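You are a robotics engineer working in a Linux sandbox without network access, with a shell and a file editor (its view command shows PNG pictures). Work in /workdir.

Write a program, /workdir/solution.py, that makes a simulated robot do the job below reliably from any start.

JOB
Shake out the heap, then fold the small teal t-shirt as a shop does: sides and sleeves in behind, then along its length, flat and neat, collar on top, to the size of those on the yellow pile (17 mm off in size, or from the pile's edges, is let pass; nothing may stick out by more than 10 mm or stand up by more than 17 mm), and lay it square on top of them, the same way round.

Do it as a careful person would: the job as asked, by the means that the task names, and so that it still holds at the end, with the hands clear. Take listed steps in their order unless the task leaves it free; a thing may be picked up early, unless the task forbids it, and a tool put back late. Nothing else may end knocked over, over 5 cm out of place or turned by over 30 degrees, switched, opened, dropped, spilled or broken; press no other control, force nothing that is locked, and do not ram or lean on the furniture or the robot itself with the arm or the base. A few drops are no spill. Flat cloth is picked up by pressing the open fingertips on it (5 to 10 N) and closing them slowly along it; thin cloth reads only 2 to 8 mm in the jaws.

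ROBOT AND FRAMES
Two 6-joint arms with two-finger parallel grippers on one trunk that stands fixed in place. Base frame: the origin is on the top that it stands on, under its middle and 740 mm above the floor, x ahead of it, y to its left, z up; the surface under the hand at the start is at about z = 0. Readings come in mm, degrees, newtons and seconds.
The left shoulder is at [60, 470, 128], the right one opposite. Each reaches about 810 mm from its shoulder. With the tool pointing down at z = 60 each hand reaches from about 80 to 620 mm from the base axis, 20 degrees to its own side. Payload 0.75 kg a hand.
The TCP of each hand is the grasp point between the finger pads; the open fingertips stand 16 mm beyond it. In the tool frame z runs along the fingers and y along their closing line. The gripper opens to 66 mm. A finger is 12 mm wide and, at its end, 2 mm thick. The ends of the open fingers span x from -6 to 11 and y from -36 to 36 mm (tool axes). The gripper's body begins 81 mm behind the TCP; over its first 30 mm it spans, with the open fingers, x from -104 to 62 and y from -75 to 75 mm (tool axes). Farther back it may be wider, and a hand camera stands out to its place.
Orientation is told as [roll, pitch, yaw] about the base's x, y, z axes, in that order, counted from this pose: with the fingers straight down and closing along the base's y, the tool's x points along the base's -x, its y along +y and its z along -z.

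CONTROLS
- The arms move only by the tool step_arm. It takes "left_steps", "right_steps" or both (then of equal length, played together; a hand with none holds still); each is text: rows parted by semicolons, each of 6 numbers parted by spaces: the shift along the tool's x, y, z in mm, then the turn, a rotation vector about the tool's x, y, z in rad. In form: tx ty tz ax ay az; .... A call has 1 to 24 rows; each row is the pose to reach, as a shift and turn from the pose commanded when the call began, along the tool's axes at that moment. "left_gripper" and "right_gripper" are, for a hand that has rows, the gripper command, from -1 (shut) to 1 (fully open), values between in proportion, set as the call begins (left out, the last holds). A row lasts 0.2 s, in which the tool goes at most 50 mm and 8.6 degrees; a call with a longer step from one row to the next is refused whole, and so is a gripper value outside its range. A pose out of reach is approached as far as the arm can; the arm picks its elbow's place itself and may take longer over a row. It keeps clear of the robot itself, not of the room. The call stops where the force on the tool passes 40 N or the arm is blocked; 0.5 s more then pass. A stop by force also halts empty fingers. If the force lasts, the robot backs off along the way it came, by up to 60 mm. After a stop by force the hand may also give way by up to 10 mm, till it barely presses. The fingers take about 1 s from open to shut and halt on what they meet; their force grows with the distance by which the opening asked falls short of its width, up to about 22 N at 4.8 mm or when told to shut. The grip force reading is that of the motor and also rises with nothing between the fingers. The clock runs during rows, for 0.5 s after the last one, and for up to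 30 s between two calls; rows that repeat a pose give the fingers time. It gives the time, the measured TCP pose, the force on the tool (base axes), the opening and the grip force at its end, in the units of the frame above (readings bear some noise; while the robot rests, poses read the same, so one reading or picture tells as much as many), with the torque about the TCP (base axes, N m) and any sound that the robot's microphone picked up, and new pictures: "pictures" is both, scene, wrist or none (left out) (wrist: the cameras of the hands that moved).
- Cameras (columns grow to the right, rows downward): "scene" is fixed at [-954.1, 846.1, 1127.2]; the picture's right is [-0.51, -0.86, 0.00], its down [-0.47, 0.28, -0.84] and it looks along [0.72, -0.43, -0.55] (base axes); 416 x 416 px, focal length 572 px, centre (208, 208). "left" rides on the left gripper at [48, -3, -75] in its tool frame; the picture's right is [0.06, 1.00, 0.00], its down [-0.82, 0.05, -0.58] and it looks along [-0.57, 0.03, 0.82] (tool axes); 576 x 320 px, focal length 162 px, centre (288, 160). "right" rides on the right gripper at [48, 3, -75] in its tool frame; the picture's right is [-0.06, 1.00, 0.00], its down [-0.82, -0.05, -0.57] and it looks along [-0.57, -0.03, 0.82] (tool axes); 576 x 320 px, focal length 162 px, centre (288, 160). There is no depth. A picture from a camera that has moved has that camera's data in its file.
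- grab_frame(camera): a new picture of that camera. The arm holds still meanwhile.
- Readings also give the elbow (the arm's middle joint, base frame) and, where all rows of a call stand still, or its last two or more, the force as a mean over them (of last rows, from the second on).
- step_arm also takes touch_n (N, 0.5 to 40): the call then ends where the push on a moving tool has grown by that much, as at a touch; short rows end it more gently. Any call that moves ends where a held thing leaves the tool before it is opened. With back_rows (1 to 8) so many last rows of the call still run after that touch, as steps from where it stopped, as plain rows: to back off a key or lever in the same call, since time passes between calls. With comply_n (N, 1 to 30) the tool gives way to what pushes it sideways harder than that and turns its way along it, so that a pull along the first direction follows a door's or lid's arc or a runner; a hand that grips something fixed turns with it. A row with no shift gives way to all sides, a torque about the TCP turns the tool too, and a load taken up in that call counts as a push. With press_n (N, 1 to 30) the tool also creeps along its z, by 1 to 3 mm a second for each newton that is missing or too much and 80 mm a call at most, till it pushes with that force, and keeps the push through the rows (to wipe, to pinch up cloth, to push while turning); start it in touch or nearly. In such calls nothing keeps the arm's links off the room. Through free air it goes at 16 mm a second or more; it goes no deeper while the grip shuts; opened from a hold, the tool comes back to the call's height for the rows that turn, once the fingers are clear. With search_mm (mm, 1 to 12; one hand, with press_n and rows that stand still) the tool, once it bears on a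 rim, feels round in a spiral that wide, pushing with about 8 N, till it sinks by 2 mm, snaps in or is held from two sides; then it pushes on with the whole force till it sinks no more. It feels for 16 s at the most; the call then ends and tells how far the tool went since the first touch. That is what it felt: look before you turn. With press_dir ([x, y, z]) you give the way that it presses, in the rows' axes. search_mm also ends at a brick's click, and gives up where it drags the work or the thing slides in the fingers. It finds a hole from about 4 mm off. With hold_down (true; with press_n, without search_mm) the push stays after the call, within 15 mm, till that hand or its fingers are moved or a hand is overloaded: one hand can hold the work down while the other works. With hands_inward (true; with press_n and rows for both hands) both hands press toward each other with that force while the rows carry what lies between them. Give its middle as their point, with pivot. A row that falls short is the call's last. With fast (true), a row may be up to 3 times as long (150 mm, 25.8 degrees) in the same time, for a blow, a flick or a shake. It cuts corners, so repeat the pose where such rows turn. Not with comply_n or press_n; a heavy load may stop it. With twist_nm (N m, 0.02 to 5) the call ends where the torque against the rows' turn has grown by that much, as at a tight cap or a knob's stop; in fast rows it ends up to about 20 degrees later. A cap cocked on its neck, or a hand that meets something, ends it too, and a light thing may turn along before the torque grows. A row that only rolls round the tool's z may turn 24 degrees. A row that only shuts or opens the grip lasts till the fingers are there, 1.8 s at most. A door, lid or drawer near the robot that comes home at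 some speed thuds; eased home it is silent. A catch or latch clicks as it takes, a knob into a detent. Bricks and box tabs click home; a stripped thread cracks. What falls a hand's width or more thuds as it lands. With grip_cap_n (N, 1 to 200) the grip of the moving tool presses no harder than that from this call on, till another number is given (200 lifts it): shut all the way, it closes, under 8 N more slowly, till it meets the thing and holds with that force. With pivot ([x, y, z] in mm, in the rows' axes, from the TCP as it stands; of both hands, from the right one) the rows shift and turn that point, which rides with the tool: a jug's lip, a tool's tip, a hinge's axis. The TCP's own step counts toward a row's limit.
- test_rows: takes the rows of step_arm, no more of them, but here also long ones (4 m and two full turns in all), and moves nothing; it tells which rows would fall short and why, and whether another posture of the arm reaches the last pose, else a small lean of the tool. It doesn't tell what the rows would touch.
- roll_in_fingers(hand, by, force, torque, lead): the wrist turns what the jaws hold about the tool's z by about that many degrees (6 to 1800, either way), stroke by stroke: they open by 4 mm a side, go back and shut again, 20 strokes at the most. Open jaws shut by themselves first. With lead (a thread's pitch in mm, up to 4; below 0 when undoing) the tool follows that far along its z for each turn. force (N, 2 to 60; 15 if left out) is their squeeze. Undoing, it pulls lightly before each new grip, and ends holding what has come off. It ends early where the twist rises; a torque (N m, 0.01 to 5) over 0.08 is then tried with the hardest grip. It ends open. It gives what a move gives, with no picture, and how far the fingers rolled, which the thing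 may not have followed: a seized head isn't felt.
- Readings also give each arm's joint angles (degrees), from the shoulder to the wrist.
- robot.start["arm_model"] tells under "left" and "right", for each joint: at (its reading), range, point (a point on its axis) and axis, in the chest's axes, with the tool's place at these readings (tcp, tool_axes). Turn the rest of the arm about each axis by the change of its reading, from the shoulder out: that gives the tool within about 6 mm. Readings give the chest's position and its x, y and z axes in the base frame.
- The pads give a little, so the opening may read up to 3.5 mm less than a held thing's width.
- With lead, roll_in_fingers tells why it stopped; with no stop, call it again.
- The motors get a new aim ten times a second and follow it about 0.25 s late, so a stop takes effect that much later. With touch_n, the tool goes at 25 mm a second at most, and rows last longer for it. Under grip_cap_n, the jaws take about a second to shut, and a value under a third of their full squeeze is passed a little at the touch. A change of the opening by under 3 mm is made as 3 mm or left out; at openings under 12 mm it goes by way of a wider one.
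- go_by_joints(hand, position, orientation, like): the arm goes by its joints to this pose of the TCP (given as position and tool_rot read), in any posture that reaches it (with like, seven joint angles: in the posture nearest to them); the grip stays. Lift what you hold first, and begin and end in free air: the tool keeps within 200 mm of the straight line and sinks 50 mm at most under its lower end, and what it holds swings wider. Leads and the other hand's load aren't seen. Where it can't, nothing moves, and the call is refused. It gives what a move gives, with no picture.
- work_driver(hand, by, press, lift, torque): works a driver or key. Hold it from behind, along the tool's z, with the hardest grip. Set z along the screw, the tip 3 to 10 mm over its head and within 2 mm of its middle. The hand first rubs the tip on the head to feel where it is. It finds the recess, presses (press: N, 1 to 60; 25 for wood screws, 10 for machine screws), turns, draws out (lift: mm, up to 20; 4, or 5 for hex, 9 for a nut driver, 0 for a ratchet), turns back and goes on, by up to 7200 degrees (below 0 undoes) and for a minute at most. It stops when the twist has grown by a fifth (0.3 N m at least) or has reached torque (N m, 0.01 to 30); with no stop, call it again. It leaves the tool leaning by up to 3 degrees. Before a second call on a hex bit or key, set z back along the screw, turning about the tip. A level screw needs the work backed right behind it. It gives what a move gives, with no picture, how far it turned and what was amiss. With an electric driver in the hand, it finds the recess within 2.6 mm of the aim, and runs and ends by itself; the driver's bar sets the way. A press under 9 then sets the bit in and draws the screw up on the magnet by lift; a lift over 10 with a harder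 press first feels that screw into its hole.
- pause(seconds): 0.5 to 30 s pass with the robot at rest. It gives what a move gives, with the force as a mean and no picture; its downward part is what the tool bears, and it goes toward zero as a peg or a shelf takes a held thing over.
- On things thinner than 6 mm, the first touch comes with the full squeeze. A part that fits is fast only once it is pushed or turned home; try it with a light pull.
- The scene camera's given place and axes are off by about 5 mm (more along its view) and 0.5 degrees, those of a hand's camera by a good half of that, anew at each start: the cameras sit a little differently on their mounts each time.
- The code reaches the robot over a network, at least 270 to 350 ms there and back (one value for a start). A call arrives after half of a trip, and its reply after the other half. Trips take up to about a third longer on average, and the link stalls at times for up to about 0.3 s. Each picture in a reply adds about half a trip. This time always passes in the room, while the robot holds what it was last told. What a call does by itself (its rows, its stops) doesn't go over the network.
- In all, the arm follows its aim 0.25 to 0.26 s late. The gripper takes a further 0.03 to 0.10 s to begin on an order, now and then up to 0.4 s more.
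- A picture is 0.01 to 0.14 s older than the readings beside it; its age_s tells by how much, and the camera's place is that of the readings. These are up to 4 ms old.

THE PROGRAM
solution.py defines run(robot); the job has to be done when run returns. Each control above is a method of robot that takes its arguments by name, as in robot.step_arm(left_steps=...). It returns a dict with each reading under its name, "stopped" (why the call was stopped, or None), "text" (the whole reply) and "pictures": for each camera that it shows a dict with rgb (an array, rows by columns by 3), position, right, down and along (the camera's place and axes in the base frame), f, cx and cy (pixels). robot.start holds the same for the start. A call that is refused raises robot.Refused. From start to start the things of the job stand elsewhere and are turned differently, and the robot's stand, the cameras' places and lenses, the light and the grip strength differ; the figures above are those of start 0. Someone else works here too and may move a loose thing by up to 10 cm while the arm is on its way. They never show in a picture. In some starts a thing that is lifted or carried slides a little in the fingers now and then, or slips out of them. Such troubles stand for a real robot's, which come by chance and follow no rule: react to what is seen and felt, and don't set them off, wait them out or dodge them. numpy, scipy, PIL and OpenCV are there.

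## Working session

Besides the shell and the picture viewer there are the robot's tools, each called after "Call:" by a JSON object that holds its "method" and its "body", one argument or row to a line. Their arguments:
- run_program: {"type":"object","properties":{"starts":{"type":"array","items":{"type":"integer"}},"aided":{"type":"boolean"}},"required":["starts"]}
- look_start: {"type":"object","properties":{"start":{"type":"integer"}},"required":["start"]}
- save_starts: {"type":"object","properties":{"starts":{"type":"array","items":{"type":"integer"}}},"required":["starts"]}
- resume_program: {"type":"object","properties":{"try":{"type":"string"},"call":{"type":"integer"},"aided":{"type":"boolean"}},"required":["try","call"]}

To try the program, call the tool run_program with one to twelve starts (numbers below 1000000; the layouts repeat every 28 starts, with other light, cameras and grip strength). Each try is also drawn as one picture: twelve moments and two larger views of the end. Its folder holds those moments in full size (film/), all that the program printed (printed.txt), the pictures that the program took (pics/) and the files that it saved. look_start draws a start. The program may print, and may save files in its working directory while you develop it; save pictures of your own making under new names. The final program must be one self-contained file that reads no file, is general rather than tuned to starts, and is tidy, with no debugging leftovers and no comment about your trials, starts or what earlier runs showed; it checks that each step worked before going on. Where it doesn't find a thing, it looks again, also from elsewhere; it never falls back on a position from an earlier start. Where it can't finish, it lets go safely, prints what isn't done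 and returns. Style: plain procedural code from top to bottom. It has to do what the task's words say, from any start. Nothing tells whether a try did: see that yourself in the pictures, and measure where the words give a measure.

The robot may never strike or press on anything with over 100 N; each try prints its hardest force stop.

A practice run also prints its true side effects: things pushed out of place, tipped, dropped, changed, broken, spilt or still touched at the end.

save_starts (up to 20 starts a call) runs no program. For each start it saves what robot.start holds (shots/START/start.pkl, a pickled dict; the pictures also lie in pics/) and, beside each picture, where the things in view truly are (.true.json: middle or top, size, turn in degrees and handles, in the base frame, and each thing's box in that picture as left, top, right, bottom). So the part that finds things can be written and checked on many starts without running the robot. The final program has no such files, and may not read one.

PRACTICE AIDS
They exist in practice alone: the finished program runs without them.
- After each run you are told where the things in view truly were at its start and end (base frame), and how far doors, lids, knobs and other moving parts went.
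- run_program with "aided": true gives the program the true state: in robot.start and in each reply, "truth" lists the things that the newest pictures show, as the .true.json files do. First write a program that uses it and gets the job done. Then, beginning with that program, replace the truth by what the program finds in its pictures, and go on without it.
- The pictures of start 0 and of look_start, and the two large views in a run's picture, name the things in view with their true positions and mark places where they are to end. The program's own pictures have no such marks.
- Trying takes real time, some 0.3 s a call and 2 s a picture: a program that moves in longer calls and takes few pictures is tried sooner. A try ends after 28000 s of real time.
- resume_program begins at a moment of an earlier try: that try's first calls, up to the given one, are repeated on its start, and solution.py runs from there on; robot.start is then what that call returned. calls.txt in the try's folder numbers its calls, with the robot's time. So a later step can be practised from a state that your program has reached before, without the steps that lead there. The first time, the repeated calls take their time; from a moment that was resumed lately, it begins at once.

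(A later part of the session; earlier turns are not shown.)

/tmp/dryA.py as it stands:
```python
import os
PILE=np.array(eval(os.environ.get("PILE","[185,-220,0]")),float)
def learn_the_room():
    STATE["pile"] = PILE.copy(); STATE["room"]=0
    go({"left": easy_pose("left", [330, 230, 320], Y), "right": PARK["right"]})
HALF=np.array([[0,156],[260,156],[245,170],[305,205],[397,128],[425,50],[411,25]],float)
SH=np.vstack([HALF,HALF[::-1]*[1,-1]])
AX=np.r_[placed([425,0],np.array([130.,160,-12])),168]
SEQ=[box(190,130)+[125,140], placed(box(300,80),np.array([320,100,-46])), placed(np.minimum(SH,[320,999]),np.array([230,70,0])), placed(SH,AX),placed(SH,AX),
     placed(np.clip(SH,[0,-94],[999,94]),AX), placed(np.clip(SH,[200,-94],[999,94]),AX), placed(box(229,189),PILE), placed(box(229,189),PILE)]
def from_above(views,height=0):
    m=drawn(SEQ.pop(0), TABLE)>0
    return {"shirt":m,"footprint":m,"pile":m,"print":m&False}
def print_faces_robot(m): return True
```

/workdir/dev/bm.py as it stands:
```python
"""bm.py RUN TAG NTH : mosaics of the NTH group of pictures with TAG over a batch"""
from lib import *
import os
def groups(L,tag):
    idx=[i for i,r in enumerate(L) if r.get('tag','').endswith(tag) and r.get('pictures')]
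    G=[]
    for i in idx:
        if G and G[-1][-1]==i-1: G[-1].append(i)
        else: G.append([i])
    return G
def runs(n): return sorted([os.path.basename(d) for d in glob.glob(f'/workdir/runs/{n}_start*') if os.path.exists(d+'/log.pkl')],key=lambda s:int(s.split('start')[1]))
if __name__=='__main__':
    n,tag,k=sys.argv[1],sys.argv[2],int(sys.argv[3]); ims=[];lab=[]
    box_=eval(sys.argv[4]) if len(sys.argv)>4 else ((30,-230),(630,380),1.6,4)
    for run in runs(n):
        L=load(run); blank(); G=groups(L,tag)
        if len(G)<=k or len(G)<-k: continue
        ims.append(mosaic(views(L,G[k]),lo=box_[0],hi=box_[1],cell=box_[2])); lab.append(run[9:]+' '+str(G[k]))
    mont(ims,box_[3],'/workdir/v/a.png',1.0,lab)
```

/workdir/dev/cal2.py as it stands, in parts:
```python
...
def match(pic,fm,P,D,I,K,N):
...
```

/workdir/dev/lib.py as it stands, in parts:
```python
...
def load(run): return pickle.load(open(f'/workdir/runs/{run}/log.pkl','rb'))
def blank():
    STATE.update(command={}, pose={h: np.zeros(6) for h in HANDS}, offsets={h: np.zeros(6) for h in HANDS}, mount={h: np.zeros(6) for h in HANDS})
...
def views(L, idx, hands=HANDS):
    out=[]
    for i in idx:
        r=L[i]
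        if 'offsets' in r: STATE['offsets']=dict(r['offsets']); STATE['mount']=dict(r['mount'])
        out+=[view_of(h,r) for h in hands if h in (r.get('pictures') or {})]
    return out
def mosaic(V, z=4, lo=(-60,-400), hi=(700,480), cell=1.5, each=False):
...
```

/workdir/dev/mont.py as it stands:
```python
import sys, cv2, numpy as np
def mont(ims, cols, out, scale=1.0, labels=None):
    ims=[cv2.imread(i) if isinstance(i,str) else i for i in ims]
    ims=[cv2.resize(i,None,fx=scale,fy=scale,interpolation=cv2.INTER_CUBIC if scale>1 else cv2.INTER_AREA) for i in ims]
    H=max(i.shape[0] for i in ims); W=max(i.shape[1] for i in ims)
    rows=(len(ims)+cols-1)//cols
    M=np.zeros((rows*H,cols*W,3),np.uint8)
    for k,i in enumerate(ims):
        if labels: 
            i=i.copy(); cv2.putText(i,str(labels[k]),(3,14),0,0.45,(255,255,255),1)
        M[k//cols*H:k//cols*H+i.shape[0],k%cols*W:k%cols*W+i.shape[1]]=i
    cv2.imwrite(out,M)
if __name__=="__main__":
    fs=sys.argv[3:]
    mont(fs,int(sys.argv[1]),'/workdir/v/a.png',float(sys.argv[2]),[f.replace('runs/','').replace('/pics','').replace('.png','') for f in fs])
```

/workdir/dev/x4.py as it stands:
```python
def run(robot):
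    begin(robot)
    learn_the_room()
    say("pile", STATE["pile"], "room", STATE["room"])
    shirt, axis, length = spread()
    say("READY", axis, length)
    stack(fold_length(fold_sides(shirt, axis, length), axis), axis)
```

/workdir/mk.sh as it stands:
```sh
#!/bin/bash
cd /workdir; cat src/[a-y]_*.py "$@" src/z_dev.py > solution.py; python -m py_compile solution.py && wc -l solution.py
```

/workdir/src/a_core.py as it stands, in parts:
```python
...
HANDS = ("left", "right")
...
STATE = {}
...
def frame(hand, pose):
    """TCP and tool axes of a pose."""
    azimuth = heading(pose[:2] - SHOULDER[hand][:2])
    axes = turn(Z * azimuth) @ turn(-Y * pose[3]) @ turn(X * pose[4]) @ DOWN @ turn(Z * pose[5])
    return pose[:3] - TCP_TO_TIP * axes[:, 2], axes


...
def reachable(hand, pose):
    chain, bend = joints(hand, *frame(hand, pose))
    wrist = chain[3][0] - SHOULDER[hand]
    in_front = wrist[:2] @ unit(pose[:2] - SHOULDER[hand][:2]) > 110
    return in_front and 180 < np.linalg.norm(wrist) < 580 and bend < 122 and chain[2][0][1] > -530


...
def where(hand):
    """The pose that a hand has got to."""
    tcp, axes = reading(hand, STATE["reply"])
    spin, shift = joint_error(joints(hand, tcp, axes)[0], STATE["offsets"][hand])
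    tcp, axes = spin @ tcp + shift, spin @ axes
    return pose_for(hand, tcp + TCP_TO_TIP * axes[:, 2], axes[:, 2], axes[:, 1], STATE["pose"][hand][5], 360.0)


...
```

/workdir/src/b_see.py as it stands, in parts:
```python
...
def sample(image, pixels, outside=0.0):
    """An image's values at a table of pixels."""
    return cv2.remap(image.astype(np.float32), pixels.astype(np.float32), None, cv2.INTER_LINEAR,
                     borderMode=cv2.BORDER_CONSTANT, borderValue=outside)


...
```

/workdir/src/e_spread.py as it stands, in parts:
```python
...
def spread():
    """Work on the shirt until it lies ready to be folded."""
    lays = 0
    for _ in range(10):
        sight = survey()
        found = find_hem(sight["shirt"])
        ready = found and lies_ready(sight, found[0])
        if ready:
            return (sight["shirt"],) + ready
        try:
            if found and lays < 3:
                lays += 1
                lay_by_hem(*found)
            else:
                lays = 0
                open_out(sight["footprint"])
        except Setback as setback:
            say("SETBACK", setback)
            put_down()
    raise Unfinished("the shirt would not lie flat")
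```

```bash
cd /workdir; sed -i 's/for _ in range(10):/for _ in range(5):/' src/e_spread.py; ./mk.sh dev/x4.py /tmp/dryA.py; python dev/fake.py 009_start0 0 | sed -E 's/ F\[[^]]*\] o[0-9.]+ g0//g; s/real=//; s/dry>//' > /tmp/o.txt; grep -A1 '!!' /tmp/o.txt | cut -c1-170; tail -14 /tmp/o.txt | cut -c1-170; ./mk.sh dev/x4.py
```

```text
1069 solution.py
  File "/workdir/solution.py", line 999, in run
    shirt, axis, length = spread()
                          ~~~~~~^^
  File "/workdir/solution.py", line 901, in spread
    lay_by_hem(*found)
    ~~~~~~~~~~^^^^^^^^
  File "/workdir/solution.py", line 875, in lay_by_hem
    carry(pair(way[:1], width), rest=4)
          ~~~~^^^^^^^^^^^^^^^^
  File "/workdir/solution.py", line 582, in pair
    raise Unfinished("the hands cannot carry the shirt there together")
Unfinished: the hands cannot carry the shirt there together


1055 solution.py
```

```bash
cd /workdir; sed -i 's/\[:2\]) > 110/[:2]) > 70/' src/a_core.py; ./mk.sh dev/x4.py /tmp/dryA.py; python dev/fake.py 009_start0 0 | sed -E 's/ F\[[^]]*\] o[0-9.]+ g0//g; s/real=//; s/dry>//' > /tmp/o.txt; grep -A1 '!!' /tmp/o.txt | cut -c1-170; tail -14 /tmp/o.txt | cut -c1-170; ./mk.sh dev/x4.py
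```

```text
1069 solution.py
   !! {'right wall': (array([ 127., -292.,  213.]), -570)}
[116] stack t=257.0 11 l:[262, -145, 76, 39, -12, 14] r:[262, -295, 76, 5, 6, -49] 
[111] stack>pinch_pair>pinch t=241.0 10 l:[168, 229, 3, 25, -17, 32] r:[138, 82, 3, 10, -1, 3] 
[112] stack>pinch_pair>pinch t=242.2 10 l:[168, 229, 3, 25, -17, 32] r:[138, 82, 3, 10, -1, 3] 
[113] stack>pinch_pair>pinch t=244.4 10 l:[193, 224, 3, 25, -17, 32] r:[163, 77, 3, 10, -1, 3] 
[114] stack t=247.8 10 l:[349, 191, 300, 9, -14, 57] r:[318, 44, 300, 35, 6, -12] 
[115] stack t=252.8 11 l:[70, -145, 257, 40, -1, 1] r:[70, -295, 257, -19, 0, -3] 
   !! {'right wall': (array([ 127., -292.,  213.]), -570)}
[116] stack t=257.0 11 l:[262, -145, 76, 39, -12, 14] r:[262, -295, 76, 5, 6, -49] 
[117] stack>let_go t=258.2 11 l:[262, -145, 76, 39, -12, 14] r:[262, -295, 76, 5, 6, -49] 
[118] stack>let_go t=259.8 12 l:[272, -145, 206, 38, -12, 15] r:[272, -295, 206, 5, 6, -50] 
[119] stack t=264.2 12 l:[330, 400, 280, 0, 0, 0] 
[120] stack>look_at_pile t=268.2 12 r:[110, -250, 290, -3, 0, 77] 
[121] stack>look_at_pile t=270.0 12 r:[210, -190, 290, 0, 0, 62] 
laid [185.0, -220.0, 0.0] [231.0, 189.0]

1055 solution.py
```

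Call:
{"method": "run_program", "body": {
  "starts": [0,1,2,3,9,10,13,15,16,19,20,24],
  "aided": true
}}

```text
start 0: the program ran to its end; ended at 199 s after 70 calls; force stops 0; side effects: child shirt is still touched; picture: runs/015_start0/film.png
truly, at the start (base frame, mm): small teal t-shirt middle [190.0, 198.0, 37.0], its own corners (two of the hem, then the upper outer ends) [[197.0, 131.0, 1.0], [188.0, 189.0, 2.0], [297.0, 232.0, 1.0], [116.0, 143.0, 1.0]], the middle of its top edge [213.0, 241.0, 7.0], 18% lying open; washing basket middle [416.0, 529.0, 45.0], turned -178.0 degrees; folded yellow t-shirt middle [185.0, -220.0, 39.0], turned -89.0 degrees; folded yellow t-shirt middle [183.0, -217.0, 18.0], turned -92.0 degrees; right ironing board middle [182.0, -217.0, 4.0], turned -91.0 degrees
truly, at the end (base frame, mm): small teal t-shirt middle [354.0, 72.0, 5.0], its own corners (two of the hem, then the upper outer ends) [[583.0, 216.0, 2.0], [569.0, -85.0, 11.0], [265.0, -32.0, 8.0], [267.0, 287.0, 1.0]], the middle of its top edge [158.0, 65.0, 2.0], 90% lying open; washing basket middle [416.0, 529.0, 45.0], turned -178.0 degrees; folded yellow t-shirt middle [185.0, -220.0, 39.0], turned -89.0 degrees; right ironing board middle [182.0, -217.0, 4.0], turned -91.0 degrees; folded yellow t-shirt middle [183.0, -217.0, 18.0], turned -92.0 degrees
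EXC poses, idle=[other for other in HANDS if other != hand], sweep=20 * inward)
    ~~~~~^^^^^^^^^^^^^^^^^^^^^^^^^^^^^^^^^^^^^^^^^^^^^^^^^^^^^^^^^^^^^^^^^^^^^^^^^^^^
  File "solution.py", line 536, in pinch
    raise Setback("the fingers caught no cloth")
<run_path>.Setback: the fingers caught no cloth

start 1: the program ran to its end; ended at 379 s after 141 calls; force stops 0; side effects: none; picture: runs/015_start1/film.png
truly, at the start (base frame, mm): small teal t-shirt middle [140.0, 148.0, 37.0], its own corners (two of the hem, then the upper outer ends) [[147.0, 81.0, 1.0], [138.0, 139.0, 2.0], [247.0, 182.0, 1.0], [66.0, 93.0, 1.0]], the middle of its top edge [163.0, 191.0, 7.0], 18% lying open; washing basket middle [345.0, 474.0, 45.0], turned 177.0 degrees; folded yellow t-shirt middle [99.0, -222.0, 39.0], turned -83.0 degrees; folded yellow t-shirt middle [99.0, -215.0, 18.0], turned -86.0 degrees; right ironing board middle [96.0, -220.0, 4.0], turned -84.0 degrees
truly, at the end (base frame, mm): small teal t-shirt middle [90.0, -246.0, 69.0], its own corners (two of the hem, then the upper outer ends) [[165.0, -162.0, 82.0], [211.0, -239.0, 84.0], [145.0, -255.0, 64.0], [25.0, -223.0, 102.0]], the middle of its top edge [120.0, -313.0, 75.0], 29% lying open; folded yellow t-shirt middle [99.0, -222.0, 39.0], turned -83.0 degrees; washing basket middle [345.0, 474.0, 45.0], turned 177.0 degrees; folded yellow t-shirt middle [99.0, -215.0, 18.0], turned -86.0 degrees; right ironing board middle [96.0, -220.0, 4.0], turned -84.0 degrees

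start 2: the program ran to its end; ended at 416 s after 152 calls; force stops 0; side effects: none; picture: runs/015_start2/film.png
truly, at the start (base frame, mm): small teal t-shirt middle [170.0, 182.0, 37.0], its own corners (two of the hem, then the upper outer ends) [[163.0, 249.0, 1.0], [172.0, 191.0, 2.0], [63.0, 148.0, 1.0], [244.0, 237.0, 1.0]], the middle of its top edge [147.0, 139.0, 7.0], 18% lying open; washing basket middle [337.0, 509.0, 45.0], turned -174.0 degrees; folded yellow t-shirt middle [96.0, -226.0, 39.0], turned -107.0 degrees; folded yellow t-shirt middle [94.0, -221.0, 18.0], turned -110.0 degrees; right ironing board middle [94.0, -222.0, 4.0], turned -109.0 degrees
truly, at the end (base frame, mm): small teal t-shirt middle [454.0, 106.0, 9.0], its own corners (two of the hem, then the upper outer ends) [[555.0, -132.0, 6.0], [316.0, 42.0, 17.0], [547.0, 248.0, 25.0], [297.0, 37.0, 1.0]], the middle of its top edge [411.0, 260.0, 2.0], 54% lying open; washing basket middle [337.0, 509.0, 45.0], turned -174.0 degrees
EXC n
    main(Spy(robot))
    ~~~~^^^^^^^^^^^^
  File "solution.py", line 999, in run
    shirt, axis, length = spread()
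                          ~~~~~~^^
  File "solution.py", line 908, in spread
    raise Unfinished("the shirt would not lie flat")
<run_path>.Unfinished: the shirt would not lie flat

start 3: the program ran to its end; ended at 382 s after 138 calls; force stops 0; side effects: none; picture: runs/015_start3/film.png
truly, at the start (base frame, mm): small teal t-shirt middle [220.0, 182.0, 37.0], its own corners (two of the hem, then the upper outer ends) [[213.0, 249.0, 1.0], [222.0, 191.0, 2.0], [113.0, 148.0, 1.0], [294.0, 237.0, 1.0]], the middle of its top edge [197.0, 139.0, 7.0], 18% lying open; washing basket middle [337.0, 538.0, 45.0], turned 177.0 degrees; folded yellow t-shirt middle [199.0, -222.0, 39.0], turned -94.0 degrees; folded yellow t-shirt middle [197.0, -223.0, 18.0], turned -96.0 degrees; right ironing board middle [196.0, -219.0, 4.0], turned -95.0 degrees
truly, at the end (base frame, mm): small teal t-shirt middle [449.0, 69.0, 7.0], its own corners (two of the hem, then the upper outer ends) [[245.0, -103.0, 13.0], [233.0, 207.0, 2.0], [568.0, 294.0, 5.0], [584.0, -127.0, 7.0]], the middle of its top edge [564.0, 100.0, 2.0], 79% lying open; washing basket middle [337.0, 538.0, 45.0], turned 177.0 degrees; folded yellow t-shirt middle [199.0, -222.0, 39.0], turned -94.0 degrees; folded yellow t-shirt middle [197.0, -223.0, 18.0], turned -96.0 degrees; right ironing board middle [196.0, -219.0, 4.0], turned -95.0 degrees
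EXC n
    main(Spy(robot))
    ~~~~^^^^^^^^^^^^
  File "solution.py", line 999, in run
    shirt, axis, length = spread()
                          ~~~~~~^^
  File "solution.py", line 908, in spread
    raise Unfinished("the shirt would not lie flat")
<run_path>.Unfinished: the shirt would not lie flat

start 9: the program ran to its end; ended at 330 s after 118 calls; force stops 0; side effects: none; picture: runs/015_start9/film.png
truly, at the start (base frame, mm): small teal t-shirt middle [140.0, 148.0, 37.0], its own corners (two of the hem, then the upper outer ends) [[147.0, 81.0, 1.0], [138.0, 139.0, 2.0], [247.0, 182.0, 1.0], [66.0, 93.0, 1.0]], the middle of its top edge [163.0, 191.0, 7.0], 18% lying open; folded yellow t-shirt middle [128.0, -250.0, 39.0], turned -99.0 degrees; folded yellow t-shirt middle [126.0, -251.0, 18.0], turned -102.0 degrees; right ironing board middle [126.0, -246.0, 4.0], turned -100.0 degrees
truly, at the end (base frame, mm): small teal t-shirt middle [253.0, 188.0, 18.0], its own corners (two of the hem, then the upper outer ends) [[188.0, 242.0, 9.0], [117.0, 312.0, 2.0], [198.0, 168.0, 1.0], [461.0, 81.0, 3.0]], the middle of its top edge [296.0, 120.0, 2.0], 42% lying open; folded yellow t-shirt middle [128.0, -250.0, 39.0], turned -99.0 degrees; folded yellow t-shirt middle [126.0, -251.0, 18.0], turned -102.0 degrees; right ironing board middle [126.0, -246.0, 4.0], turned -100.0 degrees
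EXC n
    main(Spy(robot))
    ~~~~^^^^^^^^^^^^
  File "solution.py", line 999, in run
    shirt, axis, length = spread()
                          ~~~~~~^^
  File "solution.py", line 908, in spread
    raise Unfinished("the shirt would not lie flat")
<run_path>.Unfinished: the shirt would not lie flat

start 10: the program ran to its end; ended at 409 s after 151 calls; force stops 0; side effects: none; picture: runs/015_start10/film.png
truly, at the start (base frame, mm): small teal t-shirt middle [170.0, 132.0, 37.0], its own corners (two of the hem, then the upper outer ends) [[163.0, 199.0, 1.0], [172.0, 141.0, 2.0], [63.0, 98.0, 1.0], [244.0, 187.0, 1.0]], the middle of its top edge [147.0, 89.0, 7.0], 18% lying open; washing basket middle [363.0, 459.0, 45.0], turned -166.0 degrees; folded yellow t-shirt middle [130.0, -244.0, 39.0], turned -95.0 degrees; folded yellow t-shirt middle [129.0, -245.0, 18.0], turned -97.0 degrees; right ironing board middle [128.0, -241.0, 4.0], turned -96.0 degrees
truly, at the end (base frame, mm): small teal t-shirt middle [533.0, 43.0, 13.0], its own corners (two of the hem, then the upper outer ends) [[531.0, 275.0, 10.0], [380.0, 127.0, 2.0], [581.0, -87.0, 24.0], [470.0, -1.0, 1.0]], the middle of its top edge [571.0, -86.0, 41.0], 41% lying open; washing basket middle [363.0, 459.0, 45.0], turned -166.0 degrees
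EXC n
    main(Spy(robot))
    ~~~~^^^^^^^^^^^^
  File "solution.py", line 999, in run
    shirt, axis, length = spread()
                          ~~~~~~^^
  File "solution.py", line 908, in spread
    raise Unfinished("the shirt would not lie flat")
<run_path>.Unfinished: the shirt would not lie flat

start 13: the program ran to its end; ended at 276 s after 96 calls; force stops 0; side effects: none; picture: runs/015_start13/film.png
truly, at the start (base frame, mm): small teal t-shirt middle [190.0, 198.0, 37.0], its own corners (two of the hem, then the upper outer ends) [[197.0, 131.0, 1.0], [188.0, 189.0, 2.0], [297.0, 232.0, 1.0], [116.0, 143.0, 1.0]], the middle of its top edge [213.0, 241.0, 7.0], 18% lying open; washing basket middle [380.0, 491.0, 45.0], turned -179.0 degrees; folded yellow t-shirt middle [184.0, -202.0, 39.0], turned -93.0 degrees; folded yellow t-shirt middle [182.0, -202.0, 18.0], turned -96.0 degrees; right ironing board middle [181.0, -199.0, 4.0], turned -95.0 degrees
truly, at the end (base frame, mm): small teal t-shirt middle [489.0, 41.0, 9.0], its own corners (two of the hem, then the upper outer ends) [[549.0, 295.0, 37.0], [322.0, 192.0, 2.0], [390.0, -146.0, 4.0], [549.0, -49.0, 12.0]], the middle of its top edge [579.0, -125.0, 2.0], 61% lying open; washing basket middle [380.0, 491.0, 45.0], turned -179.0 degrees; folded yellow t-shirt middle [184.0, -202.0, 39.0], turned -93.0 degrees; folded yellow t-shirt middle [182.0, -202.0, 18.0], turned -96.0 degrees; right ironing board middle [181.0, -199.0, 4.0], turned -95.0 degrees
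EXC n
    main(Spy(robot))
    ~~~~^^^^^^^^^^^^
  File "solution.py", line 999, in run
    shirt, axis, length = spread()
                          ~~~~~~^^
  File "solution.py", line 908, in spread
    raise Unfinished("the shirt would not lie flat")
<run_path>.Unfinished: the shirt would not lie flat

start 15: the program ran to its end; ended at 342 s after 130 calls; force stops 1, the hardest at 40 N; side effects: child shirt is still touched; picture: runs/015_start15/film.png
truly, at the start (base frame, mm): small teal t-shirt middle [140.0, 148.0, 37.0], its own corners (two of the hem, then the upper outer ends) [[147.0, 81.0, 1.0], [138.0, 139.0, 2.0], [247.0, 182.0, 1.0], [66.0, 93.0, 1.0]], the middle of its top edge [163.0, 191.0, 7.0], 18% lying open; washing basket middle [322.0, 439.0, 45.0], turned -178.0 degrees
truly, at the end (base frame, mm): small teal t-shirt middle [276.0, -70.0, 89.0], its own corners (two of the hem, then the upper outer ends) [[277.0, -186.0, 87.0], [270.0, -91.0, 303.0], [283.0, -68.0, 25.0], [317.0, -27.0, 18.0]], the middle of its top edge [261.0, 61.0, 2.0], 23% lying open; folded yellow t-shirt middle [81.0, -216.0, 39.0], turned -93.0 degrees; folded yellow t-shirt middle [79.0, -215.0, 18.0], turned -95.0 degrees; right ironing board middle [78.0, -212.0, 4.0], turned -94.0 degrees
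EXC oute in routes.items()}, step=30, rest=4, pictures="scene")
    ~~~~~^^^^^^^^^^^^^^^^^^^^^^^^^^^^^^^^^^^^^^^^^^^^^^^^^^^^^^^^^^^^^^^^^^^^^^^^^^^^^^^^^^^^^^^^
  File "solution.py", line 522, in carry
    raise Setback("the cloth slipped from a hand")
<run_path>.Setback: the cloth slipped from a hand

start 16: the program ran to its end; ended at 638 s after 241 calls; force stops 0; side effects: none; picture: runs/015_start16/film.png
truly, at the start (base frame, mm): small teal t-shirt middle [170.0, 132.0, 37.0], its own corners (two of the hem, then the upper outer ends) [[163.0, 199.0, 1.0], [172.0, 141.0, 2.0], [63.0, 98.0, 1.0], [244.0, 187.0, 1.0]], the middle of its top edge [147.0, 89.0, 7.0], 18% lying open; washing basket middle [331.0, 469.0, 45.0], turned -170.0 degrees; folded yellow t-shirt middle [115.0, -235.0, 39.0], turned -85.0 degrees; folded yellow t-shirt middle [115.0, -230.0, 18.0], turned -88.0 degrees; right ironing board middle [112.0, -233.0, 4.0], turned -87.0 degrees
truly, at the end (base frame, mm): small teal t-shirt middle [454.0, 84.0, 9.0], its own corners (two of the hem, then the upper outer ends) [[332.0, 150.0, 10.0], [555.0, 275.0, 29.0], [303.0, 190.0, 1.0], [515.0, -156.0, 2.0]], the middle of its top edge [399.0, -41.0, 5.0], 53% lying open; washing basket middle [331.0, 469.0, 45.0], turned -170.0 degrees
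EXC n
    main(Spy(robot))
    ~~~~^^^^^^^^^^^^
  File "solution.py", line 999, in run
    shirt, axis, length = spread()
                          ~~~~~~^^
  File "solution.py", line 908, in spread
    raise Unfinished("the shirt would not lie flat")
<run_path>.Unfinished: the shirt would not lie flat

start 19: the program ran to its end; ended at 384 s after 142 calls; force stops 0; side effects: none; picture: runs/015_start19/film.png
truly, at the start (base frame, mm): small teal t-shirt middle [190.0, 198.0, 37.0], its own corners (two of the hem, then the upper outer ends) [[197.0, 131.0, 1.0], [188.0, 189.0, 2.0], [297.0, 232.0, 1.0], [116.0, 143.0, 1.0]], the middle of its top edge [213.0, 241.0, 7.0], 18% lying open; washing basket middle [403.0, 508.0, 45.0], turned 163.0 degrees; folded yellow t-shirt middle [201.0, -246.0, 39.0], turned -101.0 degrees; folded yellow t-shirt middle [200.0, -246.0, 18.0], turned -103.0 degrees; right ironing board middle [199.0, -242.0, 4.0], turned -102.0 degrees
truly, at the end (base frame, mm): small teal t-shirt middle [488.0, 95.0, 8.0], its own corners (two of the hem, then the upper outer ends) [[313.0, 8.0, 10.0], [576.0, -128.0, 1.0], [367.0, 51.0, 4.0], [431.0, 316.0, 6.0]], the middle of its top edge [515.0, 250.0, 2.0], 55% lying open; washing basket middle [403.0, 508.0, 45.0], turned 163.0 degrees; folded yellow t-shirt middle [201.0, -246.0, 39.0], turned -101.0 degrees; folded yellow t-shirt middle [200.0, -246.0, 18.0], turned -103.0 degrees; right ironing board middle [199.0, -242.0, 4.0], turned -102.0 degrees
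EXC n
    main(Spy(robot))
    ~~~~^^^^^^^^^^^^
  File "solution.py", line 999, in run
    shirt, axis, length = spread()
                          ~~~~~~^^
  File "solution.py", line 908, in spread
    raise Unfinished("the shirt would not lie flat")
<run_path>.Unfinished: the shirt would not lie flat

start 20: the program ran to its end; ended at 343 s after 126 calls; force stops 0; side effects: none; picture: runs/015_start20/film.png
truly, at the start (base frame, mm): small teal t-shirt middle [190.0, 198.0, 37.0], its own corners (two of the hem, then the upper outer ends) [[197.0, 131.0, 1.0], [188.0, 189.0, 2.0], [297.0, 232.0, 1.0], [116.0, 143.0, 1.0]], the middle of its top edge [213.0, 241.0, 7.0], 18% lying open; washing basket middle [362.0, 499.0, 45.0], turned -171.0 degrees; folded yellow t-shirt middle [195.0, -176.0, 39.0], turned -89.0 degrees; folded yellow t-shirt middle [193.0, -173.0, 18.0], turned -91.0 degrees; right ironing board middle [192.0, -173.0, 4.0], turned -90.0 degrees
truly, at the end (base frame, mm): small teal t-shirt middle [288.0, 99.0, 24.0], its own corners (two of the hem, then the upper outer ends) [[367.0, 105.0, 20.0], [309.0, 141.0, 14.0], [349.0, -39.0, 6.0], [245.0, 155.0, 1.0]], the middle of its top edge [363.0, 42.0, 27.0], 22% lying open; folded yellow t-shirt middle [194.0, -177.0, 39.0], turned -89.0 degrees; folded yellow t-shirt middle [193.0, -174.0, 18.0], turned -92.0 degrees; right ironing board middle [192.0, -174.0, 4.0], turned -90.0 degrees; washing basket middle [362.0, 499.0, 45.0], turned -171.0 degrees
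EXC n
    main(Spy(robot))
    ~~~~^^^^^^^^^^^^
  File "solution.py", line 999, in run
    shirt, axis, length = spread()
                          ~~~~~~^^
  File "solution.py", line 908, in spread
    raise Unfinished("the shirt would not lie flat")
<run_path>.Unfinished: the shirt would not lie flat

start 24: the program ran to its end; ended at 405 s after 151 calls; force stops 0; side effects: none; picture: runs/015_start24/film.png
truly, at the start (base frame, mm): small teal t-shirt middle [120.0, 182.0, 37.0], its own corners (two of the hem, then the upper outer ends) [[113.0, 249.0, 1.0], [122.0, 191.0, 2.0], [13.0, 148.0, 1.0], [194.0, 237.0, 1.0]], the middle of its top edge [97.0, 139.0, 7.0], 18% lying open; washing basket middle [321.0, 522.0, 45.0], turned -177.0 degrees; folded yellow t-shirt middle [87.0, -221.0, 39.0], turned -73.0 degrees; folded yellow t-shirt middle [85.0, -213.0, 18.0], turned -76.0 degrees
truly, at the end (base frame, mm): small teal t-shirt middle [441.0, 88.0, 11.0], its own corners (two of the hem, then the upper outer ends) [[529.0, 318.0, 13.0], [331.0, 143.0, 12.0], [547.0, -134.0, 9.0], [277.0, 192.0, 1.0]], the middle of its top edge [391.0, -43.0, 7.0], 51% lying open; washing basket middle [321.0, 522.0, 45.0], turned -177.0 degrees
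EXC n
    main(Spy(robot))
    ~~~~^^^^^^^^^^^^
  File "solution.py", line 999, in run
    shirt, axis, length = spread()
                          ~~~~~~^^
  File "solution.py", line 908, in spread
    raise Unfinished("the shirt would not lie flat")
<run_path>.Unfinished: the shirt would not lie flat
```

```bash
cd /workdir; cat > dev/ev.py <<'E'
import sys,re,glob
for f in sorted(glob.glob(f'/workdir/runs/{sys.argv[1]}_start*/trace.txt'),key=lambda s:int(s.split('start')[1].split('/')[0])):
    out=[]; last=''; real=0
    for l in open(f):
        l=l.rstrip()
        m=re.match(r'\[(\d+)\] (\S*) .*real=(\d+)',l)
        if m:
            real=m[3]; parts=m[2].split('>')
            for key,ab in (('open_out','OPEN'),('change_hands','SWAP'),('lay_by_hem','HEM'),('fold_sides','SIDES'),('fold_length','LEN'),('stack','STACK'),('survey','s')):
                if key in parts:
                    if ab!=last and ab!='s' and not(ab=='HEM' and last=='SWAP'): out.append(f'|{ab}@{m[1]}')
                    last=ab; break
            if 'STOP' in l: out.append(f'STOP@{m[1]}:{parts[-1]}:'+re.sub(r'stopped in row \d+ ','',l.split('STOP ')[1])[:45])
            if 'out of reach' in l: out.append(f'OOR@{m[1]}')
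            if '!!' in l: out.append(f'gap@{m[1]}'+l.split('!!gaps')[1][:14])
        elif not l.startswith(('  ','pile [','Trace')) or 'packet' in l:
            l=re.sub(r'\.\d+','',l).replace('length ','L').replace('SETBACK the ','!').replace('print share ','ps').replace(', ',',')
            if l.startswith('print'): l=l.split(' hem')[0].replace('print ','pr')
            out.append(l[:110])
    print(f.split('/')[-2][4:],real+'s',' '.join(out))
E
python dev/ev.py 015; python - <<'E'
import sys; sys.path.insert(0,'/workdir/dev')
from bm import *
ims=[];lab=[]
for run in runs('015'):
    L=load(run); blank(); G=groups(L,'survey')[1:6]
    for k in range(5):
        if k<len(G): ims.append(mosaic(views(L,G[k]),lo=(60,-210),hi=(640,380),cell=3.0)); lab.append(f'{run[9:]} @{G[k][0]}')
        else: ims.append(np.zeros((10,10,3),np.uint8)); lab.append('')
mont(ims,10,'/workdir/v/a.png',1.0,lab)
E
```

```text
start0 1044s |OPEN@11 L475 collar 348 7 -12 pr0 |HEM@37 ps18 |SWAP@46 collar 426 4 4 pr0 READY [576,65,-179] 426 |SIDES@66 <run_path>.Setback: the fingers caught no cloth 
start1 1906s |OPEN@11 L456 collar 339 7 -26 pr0 |HEM@37 ps18 |SWAP@46 collar 430 4 4 pr0 READY [561,59,172] 430 |SIDES@66 gap@99 505 6 310 strip [373,81,172] [425,176] |LEN@109 |STACK@121 pile [98,-221,7] [206,173] packet [266,96,172] [211,174] gap@132 3 34 144 laid [106,-227,20] [233,194]
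start2 2471s |OPEN@11 L313 L496 |OPEN@52 L505 |OPEN@78 L509 |OPEN@104 L507 |OPEN@130 L505 <run_path>.Unfinished: the shirt would not lie flat 
start3 2254s |OPEN@11 L310 L486 |OPEN@52 L483 |OPEN@78 !fingers caught no cloth |OPEN@90 L505 |OPEN@116 L463 <run_path>.Unfinished: the shirt would not lie flat 
start9 1679s |OPEN@11 L460 collar 341 8 -60 pr0 |HEM@37 ps34 |SWAP@46 collar 387 6 34 pr0 |HEM@66 ps0 collar 389 6 28 pr0 |HEM@82 !fingers caught no cloth |OPEN@95 L432 !fingers caught no cloth <run_path>.Unfinished: the shirt would not lie flat 
start10 2433s |OPEN@11 L324 L464 |OPEN@52 L467 |OPEN@78 L492 |OPEN@104 L498 !fingers caught no cloth |OPEN@129 L437 <run_path>.Unfinished: the shirt would not lie flat 
start13 1471s |OPEN@11 L464 collar 331 7 42 pr0 |HEM@37 !fingers caught no cloth collar 298 18 -8 pr0 |HEM@50 ps1 collar 404 7 28 pr6584 !hands cannot get at the cloth's edge collar 404 7 26 pr6608 |OPEN@74 L485 <run_path>.Unfinished: the shirt would not lie flat 
start15 1738s |OPEN@11 L456 collar 324 8 -50 pr0 |HEM@37 ps33 |SWAP@46 collar 404 6 -14 pr0 READY [564,54,167] 405 |SIDES@66 strip [379,86,166] [403,193] |LEN@107 |STACK@119 pile [78,-213,-2] [207,174] packet [284,113,170] [208,195] STOP@126:pinch:(left hand): the force on the tool passed its STOP@130:stack:(left hand): the held thing left the tool; th <run_path>.Setback: the cloth slipped from a hand 
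start16 3378s |OPEN@11 L313 L461 |OPEN@52 L466 |OPEN@78 L467 !fingers caught no cloth |OPEN@103 L398 L404 L406 L381 |OPEN@174 L392 L422 L414 L478 <run_path>.Unfinished: the shirt would not lie flat 
start19 2162s |OPEN@11 L465 collar 352 7 -60 pr4 |HEM@37 ps24 |SWAP@46 collar 397 6 -2 pr0 |HEM@66 !fingers caught no cloth |OPEN@79 L378 L452 |OPEN@120 L439 <run_path>.Unfinished: the shirt would not lie flat 
start20 1999s |OPEN@11 L468 collar 336 7 -42 pr0 |HEM@37 !fingers caught no cloth |OPEN@50 L485 collar 329 7 12 pr0 |HEM@76 gap@80 29 44 -4 ps25 |SWAP@85 gap@86 66 50 1 |OPEN@105 L444 !fingers caught no cloth <run_path>.Unfinished: the shirt would not lie flat 
start24 2308s |OPEN@11 L315 L491 |OPEN@52 L497 |OPEN@78 L497 !fingers caught no cloth |OPEN@103 L516 |OPEN@129 L506 <run_path>.Unfinished: the shirt would not lie flat 
```

View /workdir/v/a.png

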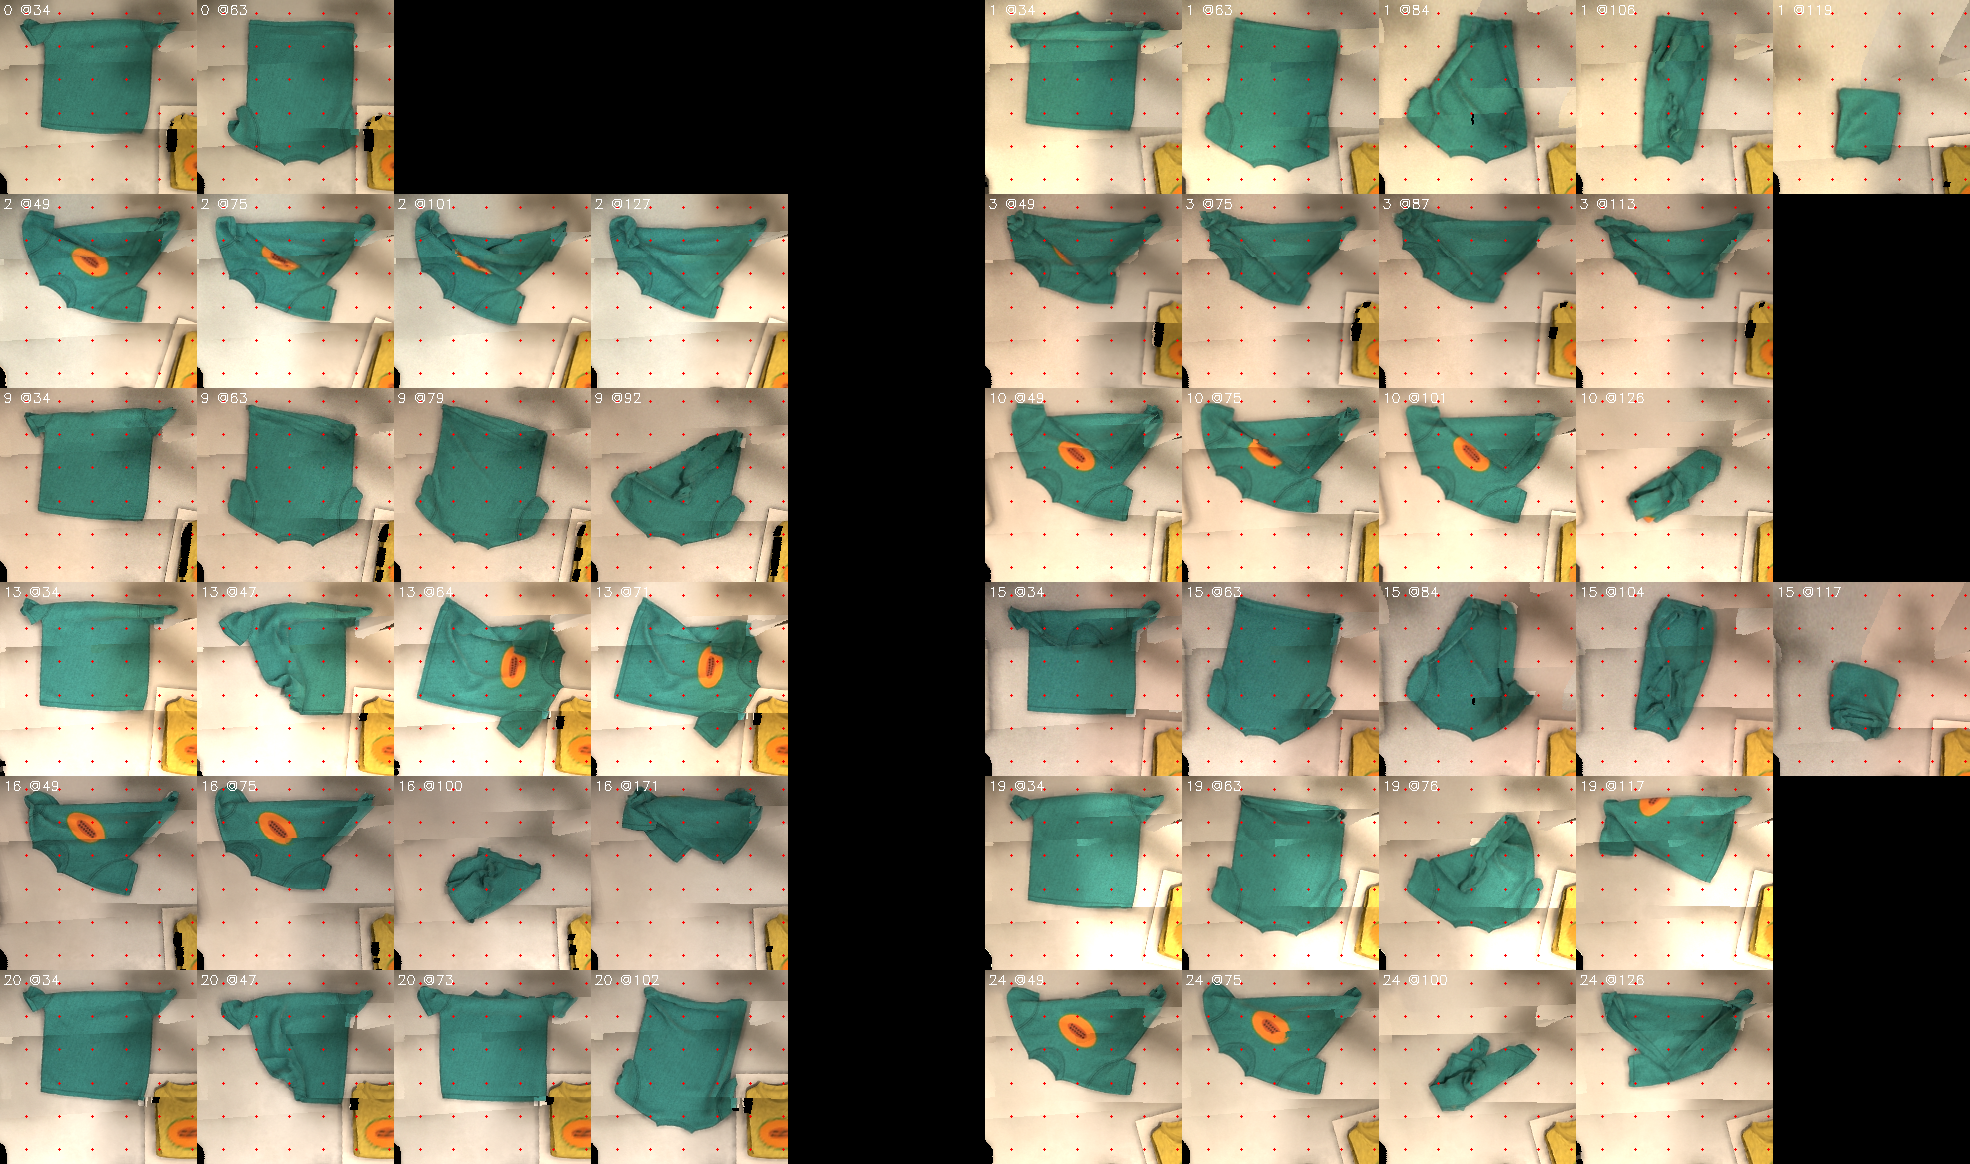

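```bash
cd /workdir; cat > dev/pinches.py <<'E'
from bm import *
rows=[]
for run in runs(sys.argv[1]):
    L=load(run); blank()
    for i,r in enumerate(L):
        a=r.get('args',{})
        if 'press_n' in a and -1 in (a.get('left_gripper'),a.get('right_gripper')):
            STATE['offsets']=r['offsets']
            for h in HANDS:
                if h+'_steps' in a:
                    W=[]
                    for k in (i-2,i-1,i):
                        STATE['reply']=L[k]; W.append(where(h))
                    ax=frame(h,W[1])[1]
                    cant=np.degrees(np.arcsin(ax[2,1])); lean=np.degrees(np.arcsin(ax[2,0]))
                    rows.append((r[h+'_opening'],f"{run[9:]:>2} @{i:3d} {r['tag'].split('>')[-3][:10]:10} {h[0]} xy {W[1][:2].round()} z {W[0][2]:.0f} {W[1][2]:.0f} {W[2][2]:.0f} cant {cant:.0f} lean {lean:.0f} Fz {L[i-2][h+'_contact_force'][2]:.0f} {L[i-1][h+'_contact_force'][2]:.0f} {r[h+'_contact_force'][2]:.0f} dt {L[i-1]['t']-L[i-2]['t']:.1f} {r['t']-L[i-1]['t']:.1f} o {r[h+'_opening']} g {r[h+'_gripper_force']:.0f}"))
print(len(rows),'pinches')
for o,t in sorted(rows):
    if o<float(sys.argv[2]): print(t)
import random; random.seed(1)
print('--'); 
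for o,t in random.sample(rows,int(sys.argv[3])): print(t)
E
python dev/pinches.py 015 1.5 14
```

```text
140 pinches
 0 @ 70 fold_sides r xy [559. -83.] z 24 12 7 cant 2 lean -20 Fz 3 0 4 dt 1.2 2.0 o 0.0 g 17
 3 @ 82 open_out   l xy [578. 307.] z 10 10 6 cant 10 lean -0 Fz 15 12 10 dt 1.3 3.1 o 0.0 g 18
 9 @ 86 lay_by_hem r xy [509. -57.] z 23 17 6 cant -1 lean -22 Fz 2 1 9 dt 1.3 3.9 o 0.0 g 19
 9 @114 open_out   l xy [432.  76.] z 23 17 6 cant 2 lean -1 Fz 3 3 3 dt 1.3 2.3 o 0.0 g 18
10 @120 open_out   r xy [425. -39.] z 24 21 12 cant 0 lean -2 Fz 2 2 2 dt 1.4 2.3 o 0.0 g 23
13 @ 41 lay_by_hem r xy [261. -35.] z 20 15 3 cant -2 lean -2 Fz 1 3 8 dt 1.2 2.5 o 0.0 g 24
16 @ 94 open_out   r xy [386. -30.] z 24 19 8 cant -1 lean -2 Fz 2 2 3 dt 1.2 2.6 o 0.0 g 26
19 @ 70 lay_by_hem r xy [540. -91.] z 27 20 8 cant -1 lean -21 Fz 2 2 0 dt 1.2 2.1 o 0.0 g 23
20 @ 41 lay_by_hem r xy [257. -35.] z 23 16 3 cant -2 lean 8 Fz 3 3 8 dt 1.2 3.5 o 0.0 g 26
20 @121 open_out   r xy [348. -21.] z 21 17 4 cant 1 lean -1 Fz 2 3 10 dt 1.2 3.9 o 0.0 g 25
24 @ 94 open_out   r xy [391. -60.] z 23 20 9 cant 2 lean -2 Fz 2 2 2 dt 1.3 2.3 o 0.0 g 26
16 @235 open_out   r xy [431.  -7.] z 26 19 7 cant -0 lean -12 Fz 2 2 9 dt 1.3 3.8 o 1.2 g 29
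--
 3 @ 42 open_out   r xy [431. -18.] z 7 6 5 cant -0 lean -10 Fz 2 7 10 dt 1.3 2.5 o 3.5 g 25
 1 @100 fold_sides l xy [303. 287.] z 16 11 6 cant -2 lean -2 Fz 3 4 12 dt 1.3 2.0 o 3.0 g 31
13 @ 15 open_out   l xy [292. 227.] z 6 4 4 cant 1 lean -1 Fz 3 12 9 dt 1.2 6.4 o 4.0 g 12
 2 @134 open_out   l xy [553. 308.] z 3 3 4 cant -0 lean 11 Fz 10 10 9 dt 1.3 2.2 o 3.2 g 23
20 @ 94 change_han r xy [435.  40.] z 5 4 5 cant -1 lean 30 Fz 6 7 8 dt 1.2 2.7 o 3.4 g 33
19 @124 open_out   l xy [553. 281.] z 5 5 5 cant -0 lean 0 Fz 12 12 8 dt 1.2 2.3 o 3.8 g 30
20 @ 41 lay_by_hem r xy [257. -35.] z 23 16 3 cant -2 lean 8 Fz 3 3 8 dt 1.2 3.5 o 0.0 g 26
16 @152 open_out   l xy [369.  33.] z 5 5 5 cant 0 lean 0 Fz 15 11 9 dt 1.3 3.0 o 4.7 g 33
 9 @114 open_out   l xy [432.  76.] z 23 17 6 cant 2 lean -1 Fz 3 3 3 dt 1.3 2.3 o 0.0 g 18
 2 @ 56 open_out   l xy [558. 291.] z 2 2 3 cant -0 lean -0 Fz 11 10 10 dt 1.3 6.4 o 3.8 g 9
20 @ 80 lay_by_hem r xy [255. -62.] z 20 11 11 cant -2 lean 29 Fz 2 3 8 dt 1.2 2.5 o 3.1 g 33
 1 @ 15 open_out   l xy [245. 177.] z 7 6 5 cant 1 lean -1 Fz 2 10 10 dt 1.3 3.1 o 3.0 g 31
16 @178 open_out   l xy [569. 252.] z 7 7 8 cant -0 lean -1 Fz 14 12 9 dt 1.2 6.5 o 7.4 g 8
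19 @ 70 lay_by_hem l xy [572. 177.] z 7 7 8 cant -0 lean -20 Fz 13 12 10 dt 1.2 2.1 o 4.6 g 30
```

```bash
cd /workdir; grep -E '^\[(37|38|39|40|41)\]' runs/015_start13/trace.txt | cut -c1-220;  grep -E '^\[(110|111|112|113|114)\]' runs/015_start9/trace.txt | cut -c1-220; python - <<'E'
import sys; sys.path.insert(0,'/workdir/dev')
from lib import *
L=load('015_start13')
for i in (38,39,40): print(L[i]['args'].get('right_steps')[-130:], L[i]['right_position'], L[i]['right_joint angles']); 
print(L[39]['text'][:700])
E
```

```text
[37] spread>lay_by_hem>pinch_pair>pinch t=114.5 real=597 l:[272, 243, 128, 0, 0, 46] F[0, -1, 4] o39.5 g0 r:[260, -33, 148, 3, -1, -22] F[0, 1, 2] o39.7 g0 
[38] spread>lay_by_hem>pinch_pair>pinch t=116.4 real=599 l:[272, 242, 20, 0, 0, 46] F[0, -1, 3] o39.5 g0 r:[264, -29, 40, 2, -1, -22] F[0, 0, 4] o39.7 g0 
[39] spread>lay_by_hem>pinch_pair>pinch t=117.8 real=603 l:[274, 241, 3, 0, 0, 46] F[-1, 0, 7] o39.5 g0 r:[261, -35, 20, 2, -1, -22] F[0, 2, 1] o39.7 g0 
[40] spread>lay_by_hem>pinch_pair>pinch t=119.0 real=611 l:[274, 240, 2, 0, 0, 46] F[-2, 2, 10] o39.3 g0 r:[261, -35, 15, 2, -1, -22] F[0, 1, 3] o39.7 g0 
[41] spread>lay_by_hem>pinch_pair>pinch t=121.5 real=631 l:[277, 242, 2, 0, 0, 46] F[2, 0, 10] o2.5 g31 r:[264, -32, 3, 3, -2, -22] F[-1, 0, 8] o0.0 g24 
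[110] spread>open_out>pinch_end>pinch t=313.9 real=1642 l:[429, 78, 144, 4, 0, 77] F[-9, 8, -4] o53.5 g0 r:[333, -295, 271, -1, 0, 1] F[7, 4, 3] o54.0 g0 
[111] spread>open_out>pinch_end>pinch t=315.8 real=1644 l:[431, 75, 40, 1, 0, 77] F[-1, 2, 2] o53.5 g0 
[112] spread>open_out>pinch_end>pinch t=317.0 real=1645 l:[431, 76, 23, 2, 0, 77] F[2, -1, 3] o53.5 g0 
[113] spread>open_out>pinch_end>pinch t=318.3 real=1648 l:[432, 76, 17, 2, 0, 77] F[1, -1, 3] o53.5 g0 
[114] spread>open_out>pinch_end>pinch t=320.6 real=1658 l:[432, 76, 6, 2, 0, 77] F[1, -1, 3] o0.0 g18 
.00235 -0.00115 -0.00968;2.08926 6.55003 107.64734 -0.00349 -0.00167 -0.01250;2.08926 6.55003 107.64734 -0.00349 -0.00167 -0.01250 [262.5, -21.9, 54.4] [67.0, 28.9, 0.0, 82.4, -3.7, 64.5, -20.6]
-0.00060 -0.00029 -0.00186;6.86973 4.52973 18.62917 -0.00122 -0.00059 -0.00369;6.86973 4.52973 18.62917 -0.00122 -0.00059 -0.00369 [260.0, -28.5, 34.8] [67.0, 29.1, 0.0, 86.0, -3.9, 60.6, -20.5]
0.00000 0.00000 0.00000 0.00000 0.00000 0.00000;0.00000 0.00000 0.00000 0.00000 0.00000 0.00000 [259.9, -28.1, 29.6] [67.0, 29.6, 0.0, 86.3, -3.9, 59.8, -20.5]
t: 117.8
left_position: [271.5, 241.8, 20.0]
left_tool_rot: [-2.0, -2.8, -92.9]
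left_contact_force: [-0.6, 0.5, 7.2]
left_ft_torque: [0.11, 0.08, 0.01]
left_opening: 39.5
left_gripper_force: 0.1
left_joint angles: [45.0, 5.4, 0.0, 126.9, 4.6, 47.4, -51.1]
left_elbow: [122.1, 408.1, 421.0]
right_position: [260.0, -28.5, 34.8]
right_tool_rot: [-4.8, -2.7, 89.4]
right_contact_force: [-0.5, 1.6, 1.2]
right_ft_torque: [-0.21, 0.0, 0.02]
right_opening: 39.7
right_gripper_force: 0.1
right_joint angles: [67.0, 29.1, 0.0, 86.0, -3.9, 60.6, -20.5]
right_elbow: [137.0, -288.1, 361.1]
left joints allow a turn about the tool's z of: [120.0, -220.0]
right joints allow a turn about the tool's z of: [190.0,
```

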